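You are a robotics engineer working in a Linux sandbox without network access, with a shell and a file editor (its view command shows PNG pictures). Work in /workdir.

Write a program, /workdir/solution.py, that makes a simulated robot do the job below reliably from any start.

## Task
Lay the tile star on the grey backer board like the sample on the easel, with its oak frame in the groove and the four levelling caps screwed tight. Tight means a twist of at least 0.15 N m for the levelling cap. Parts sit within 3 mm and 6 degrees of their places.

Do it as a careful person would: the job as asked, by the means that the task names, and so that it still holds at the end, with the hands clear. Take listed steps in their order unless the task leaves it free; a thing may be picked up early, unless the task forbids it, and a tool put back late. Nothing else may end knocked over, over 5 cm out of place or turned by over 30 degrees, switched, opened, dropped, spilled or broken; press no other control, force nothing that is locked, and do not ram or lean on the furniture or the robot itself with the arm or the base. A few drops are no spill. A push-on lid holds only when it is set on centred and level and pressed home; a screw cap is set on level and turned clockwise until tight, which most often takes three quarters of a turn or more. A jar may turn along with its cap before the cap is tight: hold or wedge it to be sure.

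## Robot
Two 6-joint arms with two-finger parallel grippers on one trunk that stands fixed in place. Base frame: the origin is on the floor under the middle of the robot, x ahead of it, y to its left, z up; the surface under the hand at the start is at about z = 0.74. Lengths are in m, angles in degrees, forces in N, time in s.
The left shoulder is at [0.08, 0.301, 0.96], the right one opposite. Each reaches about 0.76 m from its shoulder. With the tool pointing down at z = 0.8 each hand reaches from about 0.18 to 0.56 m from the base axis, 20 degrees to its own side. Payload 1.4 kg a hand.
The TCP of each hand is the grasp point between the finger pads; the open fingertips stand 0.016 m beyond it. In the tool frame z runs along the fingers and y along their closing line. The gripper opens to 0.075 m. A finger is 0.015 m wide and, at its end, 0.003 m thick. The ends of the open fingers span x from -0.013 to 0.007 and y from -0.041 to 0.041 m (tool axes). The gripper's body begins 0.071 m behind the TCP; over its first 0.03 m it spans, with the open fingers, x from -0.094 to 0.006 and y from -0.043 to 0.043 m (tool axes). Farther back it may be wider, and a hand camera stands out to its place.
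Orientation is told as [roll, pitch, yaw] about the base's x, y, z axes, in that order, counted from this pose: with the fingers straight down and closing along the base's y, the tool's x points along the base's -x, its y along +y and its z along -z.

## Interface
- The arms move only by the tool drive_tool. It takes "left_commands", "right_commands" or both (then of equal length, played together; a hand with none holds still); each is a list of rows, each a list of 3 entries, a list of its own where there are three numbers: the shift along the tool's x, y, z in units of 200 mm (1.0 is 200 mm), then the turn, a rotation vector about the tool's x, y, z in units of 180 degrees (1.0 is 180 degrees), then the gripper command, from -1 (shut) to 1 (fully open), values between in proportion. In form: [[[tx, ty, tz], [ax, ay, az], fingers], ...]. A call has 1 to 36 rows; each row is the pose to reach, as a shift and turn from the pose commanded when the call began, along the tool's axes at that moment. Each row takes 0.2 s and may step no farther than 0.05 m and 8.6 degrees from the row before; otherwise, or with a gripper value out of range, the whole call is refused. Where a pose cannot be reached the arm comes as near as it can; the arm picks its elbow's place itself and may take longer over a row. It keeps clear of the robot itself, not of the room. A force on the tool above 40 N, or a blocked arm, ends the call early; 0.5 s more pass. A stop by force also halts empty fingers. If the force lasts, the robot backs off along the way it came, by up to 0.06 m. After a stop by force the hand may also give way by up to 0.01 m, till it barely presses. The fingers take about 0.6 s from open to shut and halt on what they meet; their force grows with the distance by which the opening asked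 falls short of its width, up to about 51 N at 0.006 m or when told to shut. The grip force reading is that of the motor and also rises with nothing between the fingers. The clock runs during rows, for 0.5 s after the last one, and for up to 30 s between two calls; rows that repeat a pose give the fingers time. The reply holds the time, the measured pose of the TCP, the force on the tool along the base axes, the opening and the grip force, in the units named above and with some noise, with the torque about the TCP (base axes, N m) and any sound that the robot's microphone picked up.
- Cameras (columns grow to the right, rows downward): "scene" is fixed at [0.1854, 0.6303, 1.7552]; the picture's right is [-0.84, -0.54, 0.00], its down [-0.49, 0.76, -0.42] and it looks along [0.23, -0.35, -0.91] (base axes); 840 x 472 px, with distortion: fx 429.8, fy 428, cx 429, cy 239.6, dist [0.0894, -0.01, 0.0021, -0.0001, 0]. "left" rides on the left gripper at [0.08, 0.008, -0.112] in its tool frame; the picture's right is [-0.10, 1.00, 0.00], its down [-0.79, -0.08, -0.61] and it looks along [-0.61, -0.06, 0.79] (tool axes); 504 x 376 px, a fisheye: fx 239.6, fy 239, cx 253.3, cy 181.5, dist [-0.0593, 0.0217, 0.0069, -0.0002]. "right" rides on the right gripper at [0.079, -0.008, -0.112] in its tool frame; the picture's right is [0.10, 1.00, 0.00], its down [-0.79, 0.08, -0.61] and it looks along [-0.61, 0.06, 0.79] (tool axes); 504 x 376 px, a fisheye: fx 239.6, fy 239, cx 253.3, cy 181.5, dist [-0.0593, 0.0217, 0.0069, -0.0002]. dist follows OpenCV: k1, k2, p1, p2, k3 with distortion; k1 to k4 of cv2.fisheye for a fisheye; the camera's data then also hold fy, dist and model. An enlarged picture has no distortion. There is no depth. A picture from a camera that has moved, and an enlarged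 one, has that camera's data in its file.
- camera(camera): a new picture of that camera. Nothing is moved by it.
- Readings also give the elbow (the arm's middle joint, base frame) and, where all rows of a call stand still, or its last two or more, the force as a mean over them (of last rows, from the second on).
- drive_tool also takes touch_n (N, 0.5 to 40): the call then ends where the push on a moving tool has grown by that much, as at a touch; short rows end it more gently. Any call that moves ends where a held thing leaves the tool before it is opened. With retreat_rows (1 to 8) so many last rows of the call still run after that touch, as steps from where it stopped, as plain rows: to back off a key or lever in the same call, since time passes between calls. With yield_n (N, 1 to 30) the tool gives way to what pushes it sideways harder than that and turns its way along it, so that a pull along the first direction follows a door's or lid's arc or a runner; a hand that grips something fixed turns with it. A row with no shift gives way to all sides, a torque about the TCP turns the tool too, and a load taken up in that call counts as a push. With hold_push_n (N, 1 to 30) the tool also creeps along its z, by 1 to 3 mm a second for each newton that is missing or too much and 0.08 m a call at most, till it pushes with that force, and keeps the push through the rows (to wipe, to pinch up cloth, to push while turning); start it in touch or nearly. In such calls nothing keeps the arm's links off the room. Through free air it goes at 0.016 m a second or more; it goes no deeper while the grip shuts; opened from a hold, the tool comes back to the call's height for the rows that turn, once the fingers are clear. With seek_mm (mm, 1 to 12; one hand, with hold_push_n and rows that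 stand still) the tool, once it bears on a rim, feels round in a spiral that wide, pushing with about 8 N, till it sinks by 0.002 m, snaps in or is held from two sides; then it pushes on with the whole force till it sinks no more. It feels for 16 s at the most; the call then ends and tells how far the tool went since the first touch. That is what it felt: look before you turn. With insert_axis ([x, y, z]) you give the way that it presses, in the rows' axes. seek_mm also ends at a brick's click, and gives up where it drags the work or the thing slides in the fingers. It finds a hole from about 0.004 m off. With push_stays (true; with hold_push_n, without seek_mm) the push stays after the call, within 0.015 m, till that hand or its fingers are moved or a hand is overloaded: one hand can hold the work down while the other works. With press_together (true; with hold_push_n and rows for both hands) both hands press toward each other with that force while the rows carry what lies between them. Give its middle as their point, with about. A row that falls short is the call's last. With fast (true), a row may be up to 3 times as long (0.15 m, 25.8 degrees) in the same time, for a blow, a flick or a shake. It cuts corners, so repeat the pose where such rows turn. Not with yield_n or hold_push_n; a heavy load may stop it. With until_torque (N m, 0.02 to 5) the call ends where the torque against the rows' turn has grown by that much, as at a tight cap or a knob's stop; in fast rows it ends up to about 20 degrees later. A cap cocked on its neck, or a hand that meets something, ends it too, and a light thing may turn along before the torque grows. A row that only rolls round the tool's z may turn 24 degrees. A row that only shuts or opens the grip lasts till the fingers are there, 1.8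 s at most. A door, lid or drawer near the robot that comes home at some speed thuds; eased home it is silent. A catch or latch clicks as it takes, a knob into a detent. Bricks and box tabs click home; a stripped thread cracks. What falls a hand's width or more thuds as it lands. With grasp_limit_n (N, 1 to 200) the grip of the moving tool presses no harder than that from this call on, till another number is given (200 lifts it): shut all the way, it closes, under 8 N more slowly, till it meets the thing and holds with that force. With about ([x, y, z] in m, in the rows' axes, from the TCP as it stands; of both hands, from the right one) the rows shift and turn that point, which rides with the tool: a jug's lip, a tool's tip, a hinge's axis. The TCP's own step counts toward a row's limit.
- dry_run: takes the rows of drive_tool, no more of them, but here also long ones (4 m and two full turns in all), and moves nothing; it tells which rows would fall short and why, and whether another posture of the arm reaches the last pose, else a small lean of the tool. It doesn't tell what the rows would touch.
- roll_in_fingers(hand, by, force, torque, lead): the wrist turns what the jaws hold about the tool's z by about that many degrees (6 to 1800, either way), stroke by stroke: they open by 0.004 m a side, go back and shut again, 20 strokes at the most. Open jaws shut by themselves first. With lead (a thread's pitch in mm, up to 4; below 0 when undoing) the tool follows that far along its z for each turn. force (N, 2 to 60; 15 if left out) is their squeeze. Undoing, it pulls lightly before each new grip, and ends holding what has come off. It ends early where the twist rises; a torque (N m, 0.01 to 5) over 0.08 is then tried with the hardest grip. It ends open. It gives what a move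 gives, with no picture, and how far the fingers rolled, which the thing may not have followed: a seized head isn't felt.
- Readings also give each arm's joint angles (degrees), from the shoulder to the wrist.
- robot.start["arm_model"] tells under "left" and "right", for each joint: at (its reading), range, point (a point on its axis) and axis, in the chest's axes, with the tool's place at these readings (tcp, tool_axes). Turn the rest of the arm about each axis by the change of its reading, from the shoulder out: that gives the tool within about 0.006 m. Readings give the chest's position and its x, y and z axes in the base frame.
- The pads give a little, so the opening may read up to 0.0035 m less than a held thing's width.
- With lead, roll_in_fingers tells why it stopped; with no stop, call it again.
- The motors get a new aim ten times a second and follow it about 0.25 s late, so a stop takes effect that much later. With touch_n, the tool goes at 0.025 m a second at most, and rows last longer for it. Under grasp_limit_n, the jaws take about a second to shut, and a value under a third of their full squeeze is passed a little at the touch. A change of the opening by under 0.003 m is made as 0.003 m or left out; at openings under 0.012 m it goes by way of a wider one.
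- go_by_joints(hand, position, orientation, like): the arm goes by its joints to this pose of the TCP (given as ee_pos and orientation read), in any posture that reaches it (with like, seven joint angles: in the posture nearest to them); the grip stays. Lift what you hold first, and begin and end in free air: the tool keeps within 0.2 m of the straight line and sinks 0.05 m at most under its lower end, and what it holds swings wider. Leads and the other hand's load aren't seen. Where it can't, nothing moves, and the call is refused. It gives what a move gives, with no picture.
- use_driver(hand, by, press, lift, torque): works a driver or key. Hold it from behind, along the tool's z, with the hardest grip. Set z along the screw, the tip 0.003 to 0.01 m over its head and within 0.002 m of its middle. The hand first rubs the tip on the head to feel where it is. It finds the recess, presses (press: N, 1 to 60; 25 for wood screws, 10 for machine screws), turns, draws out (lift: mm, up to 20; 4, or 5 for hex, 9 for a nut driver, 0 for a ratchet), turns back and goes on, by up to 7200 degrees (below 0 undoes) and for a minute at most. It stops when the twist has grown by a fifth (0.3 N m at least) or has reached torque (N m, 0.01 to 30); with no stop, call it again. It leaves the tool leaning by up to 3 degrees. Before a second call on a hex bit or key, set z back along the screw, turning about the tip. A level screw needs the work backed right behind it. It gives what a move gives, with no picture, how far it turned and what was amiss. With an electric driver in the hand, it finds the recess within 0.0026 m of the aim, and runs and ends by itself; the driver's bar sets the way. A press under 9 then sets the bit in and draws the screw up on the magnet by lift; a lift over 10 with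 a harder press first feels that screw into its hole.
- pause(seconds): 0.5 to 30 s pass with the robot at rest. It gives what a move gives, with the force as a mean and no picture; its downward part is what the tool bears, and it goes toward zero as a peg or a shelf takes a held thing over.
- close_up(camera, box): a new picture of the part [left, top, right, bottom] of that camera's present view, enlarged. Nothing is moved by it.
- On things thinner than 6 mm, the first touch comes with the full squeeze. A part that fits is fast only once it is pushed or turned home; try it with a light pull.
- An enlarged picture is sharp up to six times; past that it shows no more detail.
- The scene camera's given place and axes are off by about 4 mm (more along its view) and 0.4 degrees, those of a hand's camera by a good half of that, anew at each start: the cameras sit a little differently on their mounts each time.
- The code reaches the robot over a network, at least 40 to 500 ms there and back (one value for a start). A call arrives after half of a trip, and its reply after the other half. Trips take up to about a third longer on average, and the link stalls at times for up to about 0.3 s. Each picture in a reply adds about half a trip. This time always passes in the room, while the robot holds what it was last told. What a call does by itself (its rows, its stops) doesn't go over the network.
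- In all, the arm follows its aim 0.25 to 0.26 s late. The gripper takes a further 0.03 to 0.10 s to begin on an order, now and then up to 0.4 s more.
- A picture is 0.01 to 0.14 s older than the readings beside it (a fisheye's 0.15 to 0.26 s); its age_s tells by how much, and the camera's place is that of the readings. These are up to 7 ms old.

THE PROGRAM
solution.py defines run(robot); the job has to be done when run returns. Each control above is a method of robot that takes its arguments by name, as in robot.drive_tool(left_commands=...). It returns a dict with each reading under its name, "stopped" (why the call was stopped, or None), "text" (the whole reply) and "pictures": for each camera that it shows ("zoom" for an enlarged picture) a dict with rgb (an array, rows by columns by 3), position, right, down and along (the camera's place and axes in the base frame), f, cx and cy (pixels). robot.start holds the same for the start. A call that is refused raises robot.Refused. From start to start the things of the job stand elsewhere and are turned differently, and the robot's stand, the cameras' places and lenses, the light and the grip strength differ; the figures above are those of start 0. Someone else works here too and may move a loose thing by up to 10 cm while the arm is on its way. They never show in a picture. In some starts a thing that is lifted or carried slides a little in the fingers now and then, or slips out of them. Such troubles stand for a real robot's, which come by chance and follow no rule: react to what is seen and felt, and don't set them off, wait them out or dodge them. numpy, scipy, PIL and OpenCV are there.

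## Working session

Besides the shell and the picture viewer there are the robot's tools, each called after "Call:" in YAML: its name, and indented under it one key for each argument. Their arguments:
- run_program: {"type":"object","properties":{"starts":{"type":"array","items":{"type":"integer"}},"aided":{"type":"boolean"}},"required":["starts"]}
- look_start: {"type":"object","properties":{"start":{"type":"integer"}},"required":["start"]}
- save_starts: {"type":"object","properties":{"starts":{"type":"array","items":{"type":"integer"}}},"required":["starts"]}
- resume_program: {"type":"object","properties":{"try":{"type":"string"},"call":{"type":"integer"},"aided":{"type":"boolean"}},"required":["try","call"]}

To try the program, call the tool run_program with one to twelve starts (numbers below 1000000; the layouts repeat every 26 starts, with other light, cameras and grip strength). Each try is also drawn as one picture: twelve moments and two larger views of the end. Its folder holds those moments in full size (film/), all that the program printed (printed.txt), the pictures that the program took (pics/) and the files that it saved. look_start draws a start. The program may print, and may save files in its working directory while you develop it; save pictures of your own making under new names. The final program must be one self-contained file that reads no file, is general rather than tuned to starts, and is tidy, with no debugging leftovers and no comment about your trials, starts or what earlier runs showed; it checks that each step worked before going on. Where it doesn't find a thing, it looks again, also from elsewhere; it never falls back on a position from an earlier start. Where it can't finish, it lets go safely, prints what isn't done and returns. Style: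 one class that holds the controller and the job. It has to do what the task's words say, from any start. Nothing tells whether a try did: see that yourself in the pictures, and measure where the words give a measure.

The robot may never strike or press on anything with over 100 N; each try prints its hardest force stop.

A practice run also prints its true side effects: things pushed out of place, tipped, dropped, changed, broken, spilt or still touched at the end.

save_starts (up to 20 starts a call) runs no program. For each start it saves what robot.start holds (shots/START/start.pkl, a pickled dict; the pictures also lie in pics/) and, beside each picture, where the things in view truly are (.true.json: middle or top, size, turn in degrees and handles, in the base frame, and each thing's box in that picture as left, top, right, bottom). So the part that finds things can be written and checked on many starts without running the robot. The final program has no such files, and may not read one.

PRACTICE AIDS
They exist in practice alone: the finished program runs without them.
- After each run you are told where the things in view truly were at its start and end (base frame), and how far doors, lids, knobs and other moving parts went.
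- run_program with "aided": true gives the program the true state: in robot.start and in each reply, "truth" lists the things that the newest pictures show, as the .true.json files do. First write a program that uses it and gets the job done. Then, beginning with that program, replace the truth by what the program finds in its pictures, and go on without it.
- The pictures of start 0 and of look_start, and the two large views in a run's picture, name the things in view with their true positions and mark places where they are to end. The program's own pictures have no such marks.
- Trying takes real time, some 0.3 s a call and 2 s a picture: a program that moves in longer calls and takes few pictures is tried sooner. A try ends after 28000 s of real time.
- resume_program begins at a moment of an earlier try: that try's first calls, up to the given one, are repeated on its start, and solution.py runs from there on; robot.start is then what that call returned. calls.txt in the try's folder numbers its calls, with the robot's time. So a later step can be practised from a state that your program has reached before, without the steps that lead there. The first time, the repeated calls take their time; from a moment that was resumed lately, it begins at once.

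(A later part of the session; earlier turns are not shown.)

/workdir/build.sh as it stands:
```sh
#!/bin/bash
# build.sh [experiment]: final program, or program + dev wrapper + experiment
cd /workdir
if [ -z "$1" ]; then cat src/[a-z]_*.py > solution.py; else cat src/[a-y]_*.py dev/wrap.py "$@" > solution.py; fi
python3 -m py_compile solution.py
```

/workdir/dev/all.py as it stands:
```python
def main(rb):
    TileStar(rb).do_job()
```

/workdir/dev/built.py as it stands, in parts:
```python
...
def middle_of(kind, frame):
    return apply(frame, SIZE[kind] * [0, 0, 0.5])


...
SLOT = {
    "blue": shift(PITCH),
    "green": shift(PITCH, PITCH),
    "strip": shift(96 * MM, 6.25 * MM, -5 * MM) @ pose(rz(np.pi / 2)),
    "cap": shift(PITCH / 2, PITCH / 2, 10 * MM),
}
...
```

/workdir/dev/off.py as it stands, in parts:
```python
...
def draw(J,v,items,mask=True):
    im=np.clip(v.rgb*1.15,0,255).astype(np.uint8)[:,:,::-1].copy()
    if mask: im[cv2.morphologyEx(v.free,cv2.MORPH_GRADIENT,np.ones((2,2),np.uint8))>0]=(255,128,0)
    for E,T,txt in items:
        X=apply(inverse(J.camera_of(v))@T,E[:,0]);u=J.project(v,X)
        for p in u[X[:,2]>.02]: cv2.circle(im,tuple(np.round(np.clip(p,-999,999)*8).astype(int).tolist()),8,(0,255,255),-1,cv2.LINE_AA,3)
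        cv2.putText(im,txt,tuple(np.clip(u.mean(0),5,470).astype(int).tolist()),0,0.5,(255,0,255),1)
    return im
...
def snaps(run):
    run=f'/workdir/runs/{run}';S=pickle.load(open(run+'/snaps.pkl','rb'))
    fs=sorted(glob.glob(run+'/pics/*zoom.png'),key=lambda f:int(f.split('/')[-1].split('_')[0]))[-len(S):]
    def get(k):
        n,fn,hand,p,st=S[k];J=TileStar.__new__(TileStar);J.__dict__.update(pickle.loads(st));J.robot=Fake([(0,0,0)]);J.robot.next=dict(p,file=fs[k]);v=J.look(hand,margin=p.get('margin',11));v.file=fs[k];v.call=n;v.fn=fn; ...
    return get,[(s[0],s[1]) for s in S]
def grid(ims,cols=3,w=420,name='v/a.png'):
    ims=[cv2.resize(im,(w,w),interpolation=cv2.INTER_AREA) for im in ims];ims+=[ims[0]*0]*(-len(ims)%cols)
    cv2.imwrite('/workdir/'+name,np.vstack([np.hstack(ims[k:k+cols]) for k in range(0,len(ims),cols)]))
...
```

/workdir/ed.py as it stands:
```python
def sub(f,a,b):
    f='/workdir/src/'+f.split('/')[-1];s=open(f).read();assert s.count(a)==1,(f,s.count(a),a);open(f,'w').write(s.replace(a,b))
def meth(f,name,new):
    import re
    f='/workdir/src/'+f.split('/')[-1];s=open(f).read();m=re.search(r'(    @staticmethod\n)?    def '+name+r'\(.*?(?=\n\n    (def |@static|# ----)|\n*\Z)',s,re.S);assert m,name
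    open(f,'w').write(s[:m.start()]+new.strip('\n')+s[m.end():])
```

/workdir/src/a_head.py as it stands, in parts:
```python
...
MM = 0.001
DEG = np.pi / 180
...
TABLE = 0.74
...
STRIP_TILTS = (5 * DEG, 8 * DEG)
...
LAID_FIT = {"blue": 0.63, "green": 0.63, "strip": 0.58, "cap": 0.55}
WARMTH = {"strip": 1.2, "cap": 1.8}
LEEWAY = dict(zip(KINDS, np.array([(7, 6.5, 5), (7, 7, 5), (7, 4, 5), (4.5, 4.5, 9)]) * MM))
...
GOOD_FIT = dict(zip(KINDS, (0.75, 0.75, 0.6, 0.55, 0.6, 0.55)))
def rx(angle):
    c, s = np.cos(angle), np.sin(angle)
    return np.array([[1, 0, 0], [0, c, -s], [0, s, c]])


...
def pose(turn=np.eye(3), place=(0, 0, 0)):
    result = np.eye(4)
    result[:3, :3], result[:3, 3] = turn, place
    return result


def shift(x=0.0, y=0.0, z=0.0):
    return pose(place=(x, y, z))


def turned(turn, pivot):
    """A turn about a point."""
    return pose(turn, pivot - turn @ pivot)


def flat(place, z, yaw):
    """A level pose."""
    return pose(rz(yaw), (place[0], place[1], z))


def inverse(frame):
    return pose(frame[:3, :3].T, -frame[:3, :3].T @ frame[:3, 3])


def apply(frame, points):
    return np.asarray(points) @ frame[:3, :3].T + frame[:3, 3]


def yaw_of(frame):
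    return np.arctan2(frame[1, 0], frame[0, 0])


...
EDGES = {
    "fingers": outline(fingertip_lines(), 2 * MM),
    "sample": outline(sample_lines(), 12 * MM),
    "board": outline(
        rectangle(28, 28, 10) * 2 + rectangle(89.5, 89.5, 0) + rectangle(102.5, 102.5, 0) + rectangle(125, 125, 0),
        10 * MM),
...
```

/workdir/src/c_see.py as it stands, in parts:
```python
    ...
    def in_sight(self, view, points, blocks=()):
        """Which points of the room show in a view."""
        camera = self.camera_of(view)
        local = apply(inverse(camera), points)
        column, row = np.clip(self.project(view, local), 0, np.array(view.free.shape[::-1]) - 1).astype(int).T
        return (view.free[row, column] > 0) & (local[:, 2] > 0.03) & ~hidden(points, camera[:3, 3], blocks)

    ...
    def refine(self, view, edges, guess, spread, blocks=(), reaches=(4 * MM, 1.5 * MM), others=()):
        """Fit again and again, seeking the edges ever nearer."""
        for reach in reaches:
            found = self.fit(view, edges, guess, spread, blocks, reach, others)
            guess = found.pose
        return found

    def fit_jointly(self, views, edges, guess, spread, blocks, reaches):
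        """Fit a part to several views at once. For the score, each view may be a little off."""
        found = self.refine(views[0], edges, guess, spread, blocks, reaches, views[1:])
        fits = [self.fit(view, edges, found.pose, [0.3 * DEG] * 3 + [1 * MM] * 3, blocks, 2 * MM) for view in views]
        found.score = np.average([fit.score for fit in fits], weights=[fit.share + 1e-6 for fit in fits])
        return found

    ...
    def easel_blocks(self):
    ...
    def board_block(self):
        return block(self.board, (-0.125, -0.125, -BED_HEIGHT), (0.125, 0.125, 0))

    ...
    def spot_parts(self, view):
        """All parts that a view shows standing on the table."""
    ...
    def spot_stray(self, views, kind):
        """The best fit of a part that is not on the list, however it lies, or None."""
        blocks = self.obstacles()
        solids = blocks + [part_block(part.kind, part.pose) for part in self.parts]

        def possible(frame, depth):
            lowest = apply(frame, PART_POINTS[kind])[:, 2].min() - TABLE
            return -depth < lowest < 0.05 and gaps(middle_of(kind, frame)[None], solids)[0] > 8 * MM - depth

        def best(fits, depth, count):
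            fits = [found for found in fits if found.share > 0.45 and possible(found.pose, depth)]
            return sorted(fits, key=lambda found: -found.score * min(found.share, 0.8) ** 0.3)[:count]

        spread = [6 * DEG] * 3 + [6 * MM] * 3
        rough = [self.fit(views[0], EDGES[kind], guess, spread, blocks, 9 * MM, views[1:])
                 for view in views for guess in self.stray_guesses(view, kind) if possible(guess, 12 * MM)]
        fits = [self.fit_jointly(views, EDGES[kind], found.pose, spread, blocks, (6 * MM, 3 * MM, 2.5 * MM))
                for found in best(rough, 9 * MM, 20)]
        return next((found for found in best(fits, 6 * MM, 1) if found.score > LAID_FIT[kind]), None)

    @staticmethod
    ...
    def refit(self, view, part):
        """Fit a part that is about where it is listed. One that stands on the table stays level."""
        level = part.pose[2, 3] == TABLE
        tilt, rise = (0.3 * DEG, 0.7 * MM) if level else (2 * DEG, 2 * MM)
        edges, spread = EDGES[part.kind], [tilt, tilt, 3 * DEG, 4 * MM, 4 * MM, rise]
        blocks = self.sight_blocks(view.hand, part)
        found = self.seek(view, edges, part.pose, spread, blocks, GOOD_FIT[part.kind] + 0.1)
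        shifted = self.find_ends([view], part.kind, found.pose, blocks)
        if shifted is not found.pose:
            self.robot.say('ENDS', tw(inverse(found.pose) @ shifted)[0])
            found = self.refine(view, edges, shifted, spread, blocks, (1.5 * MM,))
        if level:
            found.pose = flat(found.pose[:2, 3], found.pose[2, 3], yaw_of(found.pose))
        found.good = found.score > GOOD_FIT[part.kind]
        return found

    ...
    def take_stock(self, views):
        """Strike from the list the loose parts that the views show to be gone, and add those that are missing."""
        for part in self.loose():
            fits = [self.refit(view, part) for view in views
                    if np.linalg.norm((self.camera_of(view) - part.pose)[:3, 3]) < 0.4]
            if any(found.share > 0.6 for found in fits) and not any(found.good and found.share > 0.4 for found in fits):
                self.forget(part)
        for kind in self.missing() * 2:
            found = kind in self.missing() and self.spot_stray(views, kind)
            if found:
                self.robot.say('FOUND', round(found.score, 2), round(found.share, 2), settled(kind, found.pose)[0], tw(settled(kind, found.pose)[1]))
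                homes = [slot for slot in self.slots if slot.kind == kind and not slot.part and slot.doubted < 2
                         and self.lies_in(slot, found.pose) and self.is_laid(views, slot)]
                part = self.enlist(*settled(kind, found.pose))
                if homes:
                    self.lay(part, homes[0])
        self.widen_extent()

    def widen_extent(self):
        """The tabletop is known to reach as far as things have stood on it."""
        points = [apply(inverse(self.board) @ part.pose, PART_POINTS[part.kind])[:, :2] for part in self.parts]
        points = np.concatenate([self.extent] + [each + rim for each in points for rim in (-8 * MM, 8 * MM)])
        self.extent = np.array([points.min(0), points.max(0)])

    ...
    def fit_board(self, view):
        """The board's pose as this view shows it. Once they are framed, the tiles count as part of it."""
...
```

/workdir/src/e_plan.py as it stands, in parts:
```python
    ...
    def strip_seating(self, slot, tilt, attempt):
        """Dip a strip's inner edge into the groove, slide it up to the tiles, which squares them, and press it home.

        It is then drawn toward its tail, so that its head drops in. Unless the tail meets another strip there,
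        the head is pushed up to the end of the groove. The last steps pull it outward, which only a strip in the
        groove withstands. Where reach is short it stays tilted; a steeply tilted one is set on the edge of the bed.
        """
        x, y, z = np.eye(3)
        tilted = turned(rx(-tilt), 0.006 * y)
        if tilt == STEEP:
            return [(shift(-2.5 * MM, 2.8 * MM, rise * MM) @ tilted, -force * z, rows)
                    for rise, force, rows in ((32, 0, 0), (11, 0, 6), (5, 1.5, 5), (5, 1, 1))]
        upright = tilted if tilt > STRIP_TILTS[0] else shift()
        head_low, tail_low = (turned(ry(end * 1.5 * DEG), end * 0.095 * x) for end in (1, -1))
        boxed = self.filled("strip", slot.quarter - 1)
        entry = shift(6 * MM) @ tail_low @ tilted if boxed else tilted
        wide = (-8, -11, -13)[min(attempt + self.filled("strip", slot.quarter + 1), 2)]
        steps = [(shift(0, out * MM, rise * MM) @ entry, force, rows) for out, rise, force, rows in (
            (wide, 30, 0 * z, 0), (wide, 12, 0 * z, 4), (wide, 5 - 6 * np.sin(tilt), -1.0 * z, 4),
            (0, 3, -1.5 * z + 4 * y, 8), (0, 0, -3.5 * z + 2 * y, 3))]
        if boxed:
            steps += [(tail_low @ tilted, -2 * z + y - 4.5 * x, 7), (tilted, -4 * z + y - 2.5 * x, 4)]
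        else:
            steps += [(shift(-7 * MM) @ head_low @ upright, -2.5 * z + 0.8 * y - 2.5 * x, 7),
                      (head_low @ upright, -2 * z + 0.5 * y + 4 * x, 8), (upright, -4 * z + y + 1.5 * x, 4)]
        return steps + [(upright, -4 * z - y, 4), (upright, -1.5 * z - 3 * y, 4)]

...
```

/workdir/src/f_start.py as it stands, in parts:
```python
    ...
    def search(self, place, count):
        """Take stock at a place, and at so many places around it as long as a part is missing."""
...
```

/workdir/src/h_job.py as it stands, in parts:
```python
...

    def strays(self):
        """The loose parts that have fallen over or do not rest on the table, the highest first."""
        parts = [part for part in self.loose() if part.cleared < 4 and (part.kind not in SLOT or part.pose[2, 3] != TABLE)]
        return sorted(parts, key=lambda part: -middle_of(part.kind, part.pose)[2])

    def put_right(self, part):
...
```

```bash
cd /workdir && for r in runs/052*; do echo $r; grep -E "SEAT|miss|END|!!|MOVE|DRAG" $r/say.txt | cut -c1-64 | tr -s ' ' | tr '\n' ';'; echo; done
```

```text
runs/052_start39
64 SEAT strip 0 right 42 12 1.7;69 miss [-0.6 -2.6 0.3 -0.5 0.5 -0.2];73 END s0:0.89/0.9/0,0,0;73 MOVE strip right False [0.62 0.01] [ 0.44 -0.33] 150 4.3;98 SEAT strip 0 right 50 12 1.5;103 miss [-0.7 -2.3 1.3 -0.4 0.3 -0.2];107 END s0:0.79/0.9/1,0,0;107 MOVE strip right False [0.62 0.01] [ 0.44 -0.33] 150 4.3;132 SEAT strip 0 right 50 12 1.5;137 miss [-1.1 -2.9 1.2 -0.4 0.3 -0.2];141 END s0:0.80/0.9/0,1,0;141 MOVE strip right False [0.62 0.01] [ 0.44 -0.33] 150 4.3;166 SEAT strip 0 right 50 12 1.5;171 miss [-0.7 -2.4 1. -0.4 0.3 -0.2];175 END s0:0.83/0.9/1,0,0;
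runs/052_start40
65 SEAT strip 0 right 36 12 1.5;70 miss [ 0.4 -2. -0.4 -0.4 0.2 -0.1];74 END s0:0.87/0.9/1,1,0;74 MOVE strip right False [ 0.61 -0.08] [ 0.55 -0.27] 0 3.4;97 SEAT strip 0 right 36 12 1.5;102 miss [-0.5 -1.9 1.1 -0.6 0.3 -0.2];106 END s0:0.88/0.9/1,1,0;106 MOVE strip right False [ 0.61 -0.08] [ 0.55 -0.27] 0 3.4;129 SEAT strip 0 right 36 12 1.5;134 miss [-0.8 -2. 1.2 -0.3 0.4 -0.1];138 END s0:0.86/0.9/1,1,0;138 MOVE strip right False [ 0.61 -0.08] [ 0.55 -0.27] 0 3.4;161 SEAT strip 0 right 36 12 1.5;166 miss [-0.3 -2. 0.3 -0.5 0.2 -0.3];170 !! A frame strip is not in its place;170 END s0:0.77/0.9/1,4,0!;
runs/052_start7
64 SEAT strip 0 right 42 12 1.7;70 miss [-1. -0.4 -0.3 -0.1 0.5 0.3];74 END s0:0.86/0.9/2,0,0;74 MOVE strip right False [ 0.62 -0.03] [0.44 0.19] 30 3.5;98 SEAT strip 0 right 47 12 1.5;103 miss [ 0.7 1.1 -2. -1.1 0.4 1. ];107 END s0:0.83/0.9/1,0,0;107 MOVE strip right False [ 0.62 -0.03] [0.44 0.19] 30 3.5;130 SEAT strip 0 right 47 12 1.5;135 miss [-0.9 0. -2.4 -0.4 0.3 0. ];139 !! A frame strip is not in its place;139 END s0:0.53/0.9/1,5,1!;145 MOVE strip right False [ 0.62 -0.03] [0.44 0.19] 30 3.5;168 SEAT strip 0 right 47 12 1.5;173 miss [ 0.7 -1.1 -0.8 -0.1 -0.2 -0. ];177 END s0:0.85/0.9/1,0,0;
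```

```bash
cd /workdir && cat > /tmp/p1.py <<'E'
from ed import *
sub('src/e_plan.py','''        upright = tilted if tilt > STRIP_TILTS[0] else shift()
''','''        upright = turned(rx(-STRIP_TILTS[1]), 0.006 * y) if tilt > STRIP_TILTS[0] else shift()
''')
E
PYTHONPATH=. python3 /tmp/p1.py; cat > t84.py <<'E'
from dev.off import *
get,idx=snaps('051_start30');ims=[]
T=flat((.696+.014,.075),TABLE,178*DEG)
for k,(n,f) in enumerate(idx):
    if f=='get_ready' or n in(187,) or 323<n<330:
        J,v=get(k);J.__dict__.setdefault('slack',0);vis=J.in_sight(v,apply(T,EDGES['strip'][:,0]),J.easel_blocks()).mean()
        if vis>.25:
            f1=J.refine(v,EDGES['strip'],T,[1*DEG,1*DEG,4*DEG,5*MM,5*MM,2*MM],J.easel_blocks()+[J.board_block()],(6*MM,4*MM))
            print(n,f,round(vis,2),round(f1.score,2),round(f1.share,2),[(p.pose[:2,3].round(2).tolist(),round(p.score,2)) for p in J.spot_parts(v) if p.kind=='strip'])
            ims.append(draw(J,v,[(EDGES['strip'][::3],f1.pose,'')],mask=False))
grid(ims[:6],3,420)
E
OMP_NUM_THREADS=1 python3 t84.py; sed -n 200,250p src/c_see.py
```

```text
23 get_ready 0.28 0.77 0.34 [([0.54, 0.16], np.float64(0.94))]
25 get_ready 1.0 0.43 1.0 [([0.54, 0.17], np.float64(0.79))]
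27 get_ready 0.68 0.59 0.59 []
31 get_ready 0.65 0.58 0.58 [([0.53, 0.17], np.float64(0.85))]
51 get_ready 0.56 0.72 0.57 [([0.61, -0.33], np.float64(0.83)), ([0.55, 0.17], np.float64(0.85))]
325 views_of 0.61 0.66 0.65 [([0.71, 0.08], np.float64(0.61))]
327 views_of 0.69 0.84 0.71 [([0.7, 0.08], np.float64(0.75))]
329 views_of 0.95 0.72 0.98 [([0.71, 0.08], np.float64(0.72))]
        valid = (cv2.remap(view.free, pixels, None, cv2.INTER_NEAREST) > 0) & (local[..., 2] > 0.03)
        valid &= np.linalg.norm(local, axis=2) < 0.6
        valid[valid] = ~hidden(places[valid], camera[:3, 3], blocks)
        return SimpleNamespace(rgb=cv2.remap(view.rgb, pixels, None, cv2.INTER_LINEAR), valid=valid,
                               places=places, cell=cell, axes=plane[:3, :3])

    def table_view(self, view, height, blocks):
        """A plan view of all that a camera shows at a height above the table."""
        ahead = apply(self.true_chain(view.hand, view.q, view.play)[2], [0, 0, 0.24])
        return self.plan_view(view, flat(ahead, TABLE + height, 0.0), 0.32, blocks=blocks)

    @staticmethod
    def peaks(scores, apart, floor, count):
        """The cells of the highest peaks of a map."""
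        size = 2 * int(apart) + 1
        tops = cv2.dilate(scores.astype(np.float32), np.ones((size, size), np.uint8))
        rows, columns = np.nonzero((scores.astype(np.float32) >= tops) & (scores > floor))
        cells = []
        for k in np.argsort(-scores[rows, columns]):
            if len(cells) < count and all(np.hypot(rows[k] - r, columns[k] - c) > apart for r, c in cells):
                cells.append((rows[k], columns[k]))
        return cells

    def match(self, plan, valid, layers, probes, floor, count):
        """The best poses on a plan. For each yaw, probes lists (layer, point): where each layer should be high."""
        margin = int(max(np.abs(point).max() for _, points in probes for _, point in points) / plan.cell) + 2
        layers = [np.pad((layer * valid).astype(np.float32), margin) for layer in layers]
        size, valid = len(valid), np.pad(valid.astype(np.float32), margin)
        scores = []
        for _, points in probes:
            total, seen = np.zeros((2, size, size), np.float32)
            for layer, point in points:
                column, row = np.round(point[:2] / plan.cell).astype(int) + margin
                total += layers[layer][row:row + size, column:column + size]
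                seen += valid[row:row + size, column:column + size]
            scores.append(total / np.maximum(seen, 0.8 * len(points)))
        best, turn = np.max(scores, 0), np.argmax(scores, 0)
        return [pose(plan.axes @ rz(probes[turn[cell]][0]), plan.places[cell])
                for cell in self.peaks(best, 0.016 / plan.cell, floor, count)]

    def match_squares(self, plan, edges, floor, count, blur=1.0):
        """Likely poses, on the plan's level, of an outline that looks the same after a quarter turn."""
        rgb = cv2.GaussianBlur(plan.rgb, (0, 0), 0.7)
        dx, dy = (cv2.Sobel(rgb, -1, *order) / 8 for order in ((1, 0), (0, 1)))
        valid = cv2.erode(plan.valid.astype(np.uint8), np.ones((3, 3), np.uint8))
        changes = [np.linalg.norm(dx * np.sin(a) - dy * np.cos(a), axis=2) for a in np.arange(18) * 10 * DEG]
        changes = [np.maximum(changes[k] - 1.5 * changes[k - 9], 0) for k in range(18)]
        layers = [cv2.GaussianBlur(change / (change + 4) * valid, (0, 0), blur) for change in changes]
        probes = [(yaw, [(round(np.arctan2(tangent[1], tangent[0]) / (10 * DEG)) % 18, point)
                         for point, tangent in edges[:, :2] @ rz(yaw).T]) for yaw in np.arange(-45, 45, 5) * DEG]
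        return self.match(plan, valid, layers, probes, floor, count)
```

View /workdir/v/a.png

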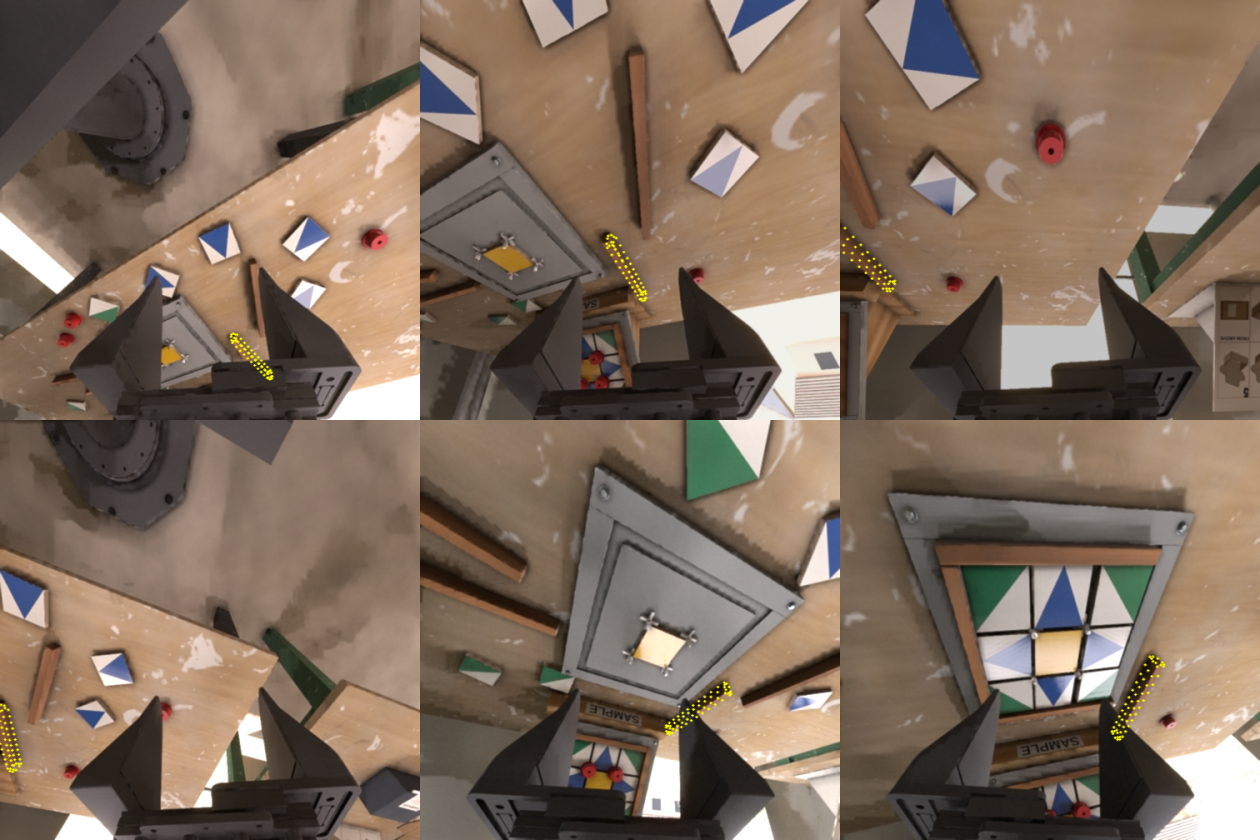

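```bash
cd /workdir && cat > /tmp/p1.py <<'E'
from ed import *
sub('src/c_see.py','''        """The best fit of a part that is not on the list, however it lies, or None."""''','''        """The best fit of a part that is not on the list, however it lies, or None. Standing on the table is likeliest."""''')
sub('src/c_see.py','''        return next((found for found in best(fits, 6 * MM, 1) if found.score > LAID_FIT[kind]), None)
''','''        for seen in (seen for view in views for seen in self.spot_parts(view) if seen.kind == kind):
            guess = flat(seen.pose[:2, 3], TABLE, yaw_of(seen.pose))
            fits.append(self.fit_jointly(views, EDGES[kind], guess, STANDING, blocks, (4 * MM, 2.5 * MM)))
            fits[-1].score += 0.06
        return next((found for found in best(fits, 6 * MM, 1) if found.score > STRAY_FIT[kind]), None)
''')
sub('src/a_head.py','''WARMTH =''','''STRAY_FIT = {"blue": 0.65, "green": 0.65, "strip": 0.65, "cap": 0.55}
STANDING = np.r_[np.array([0.3, 0.3, 3]) * DEG, np.array([4, 4, 0.7]) * MM]
WARMTH =''')
sub('src/c_see.py','''        tilt, rise = (0.3 * DEG, 0.7 * MM) if level else (2 * DEG, 2 * MM)
        edges, spread = EDGES[part.kind], [tilt, tilt, 3 * DEG, 4 * MM, 4 * MM, rise]
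''','''        edges, spread = EDGES[part.kind], STANDING if level else np.maximum(STANDING, [2 * DEG] * 3 + [2 * MM] * 3)
''')
meth('src/c_see.py','missing','''    @staticmethod
    def is_stray(part):
        """Whether a part is loose, and has fallen over or does not rest on the table."""
        return not part.placed and (part.kind not in SLOT or part.pose[2, 3] != TABLE)

    def missing(self):
        """The kinds of which a part is not on the list. A stray that nothing could be done with may be a mirage."""
        parts = [part for part in self.parts if part.cleared < 4 or not self.is_stray(part)]
        return [kind for kind in SLOT if sum(part.kind.endswith(kind) for part in parts) < 4]
''')
sub('src/c_see.py','''            if any(found.share > 0.6 for found in fits) and not any(found.good and found.share > 0.4 for found in fits):
''','''            there = any(found.score > GOOD_FIT[part.kind] - 0.08 and found.share > 0.4 for found in fits)
            if not there and any(found.share > 0.6 for found in fits):
''')
meth('src/h_job.py','strays','''    def strays(self):
        """The stray parts that are still worth a try, the highest first."""
        parts = [part for part in self.parts if self.is_stray(part) and part.cleared < 4]
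        return sorted(parts, key=lambda part: -middle_of(part.kind, part.pose)[2])
''')
sub('src/f_start.py','''        self.widen_extent()

    def views_of''','''        self.widen_extent()
        if self.missing():
            self.search(self.board[:3, 3], 20)

    def views_of''')
E
PYTHONPATH=. python3 /tmp/p1.py; cat > t85.py <<'E'
from dev.off import *
for run,calls in(('051_start30',(187,329)),('051_start31',(365,)),('051_start39',(378,389,400)),('050_start21',(337,))):
  get,idx=snaps(run)
  for c in calls:
    G=[get(k) for k in [k for k,(n,f) in enumerate(idx) if n<=c][-3:]];J=G[-1][0];J.__dict__.setdefault('slack',0);V=[v for _,v in G]
    for v in V: v.correction=J.board@inverse(J.fit_board(v))
    for p in J.parts:
        if p.kind=='fallen strip': p.cleared=4 if run=='051_start30' else 0
    J.robot.say=lambda *a: a[0]=='FOUND' and print(run,c,*a)
    t=time.time();J.take_stock(V);print(run,c,J.missing(),round(time.time()-t,1))
E
OMP_NUM_THREADS=1 python3 t85.py
```

```text
051_start30 187 ['strip'] 29.8
051_start30 329 FOUND 0.79 0.77 strip [710.5  78.  740.    0.    0.  177.6]
051_start30 329 [] 16.1
051_start31 365 FOUND 0.75 0.66 fallen strip [810.1 183.5 745.3 -18.3 -10.   81.5]
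051_start31 365 [] 18.6
051_start39 378 FOUND 0.75 1.0 fallen strip [611.8   8.7 759.6  12.4  11.4  89.7]
051_start39 378 [] 19.0
051_start39 389 FOUND 0.86 0.93 fallen strip [614.7   8.8 756.3  20.5  20.3  88.3]
051_start39 389 [] 19.9
051_start39 400 FOUND 0.84 0.96 fallen strip [588.5  24.5 756.    0.2   0.2  81. ]
051_start39 400 [] 20.3
050_start21 337 FOUND 0.71 1.0 fallen strip [416.6 203.1 740.    0.    0.   29.4]
050_start21 337 [] 8.7
```

```bash
cd /workdir && ./build.sh dev/all.py && wc -l solution.py src/*.py && cat rs.sh && ls runs | tail -5
```

```text
  2232 solution.py
   231 src/a_head.py
   154 src/b_shapes.py
   664 src/c_see.py
   152 src/d_move.py
   413 src/e_plan.py
    91 src/f_start.py
   297 src/g_hold.py
   185 src/h_job.py
     4 src/z_run.py
  4423 total
#!/bin/bash
# rs.sh run [from] [to]: short digest of say.txt (uneventful seats are counted only)
python3 - "$@" <<'P'
import sys,re
a=sys.argv[1:]+[0,9999][len(sys.argv)-2:];out=[]
for l in open(f'/workdir/runs/{a[0]}/say.txt'):
    w=l.split()
    if not w or not w[0].isdigit() or not int(a[1])<=int(w[0])<=int(a[2]): continue
    l=re.sub(r'(\.\d\d)\d{3,}',r'\1',re.sub(r'\[ ','[',' '.join(w)))
    if w[1] in('seen','down','held','board'): continue
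    if w[1]=='SEAT': out.append(f'{w[0]}:{w[2][0]}{w[3]}{w[4][0].upper()}')
    elif w[1]=='trim': out.append('~'+w[2])
    elif w[1]=='miss': out.append('.')
    elif w[1]=='stop': out.append('t'+w[3])
    elif w[1]=='END': out+=[x for x in w[2:] if '!' in x]
    elif w[1]=='INSPECT':
        n=[x for x in w[3:]];sc=min(n,key=lambda x:float(x[3:7]),default='');z=max(n,key=lambda x:int(x.rstrip('!').split(',')[-1]),default='')
        out.append(f'<{w[0]} INS{w[2]} '+' '.join(dict.fromkeys([sc,z]+[x for x in n if '!' in x]))+'>')
    else: out.append('<'+l[:130]+'>')
print(a[0],' '.join(out).replace(' .','.'))
P
051_start40
051_start45
052_start39
052_start40
052_start7
```

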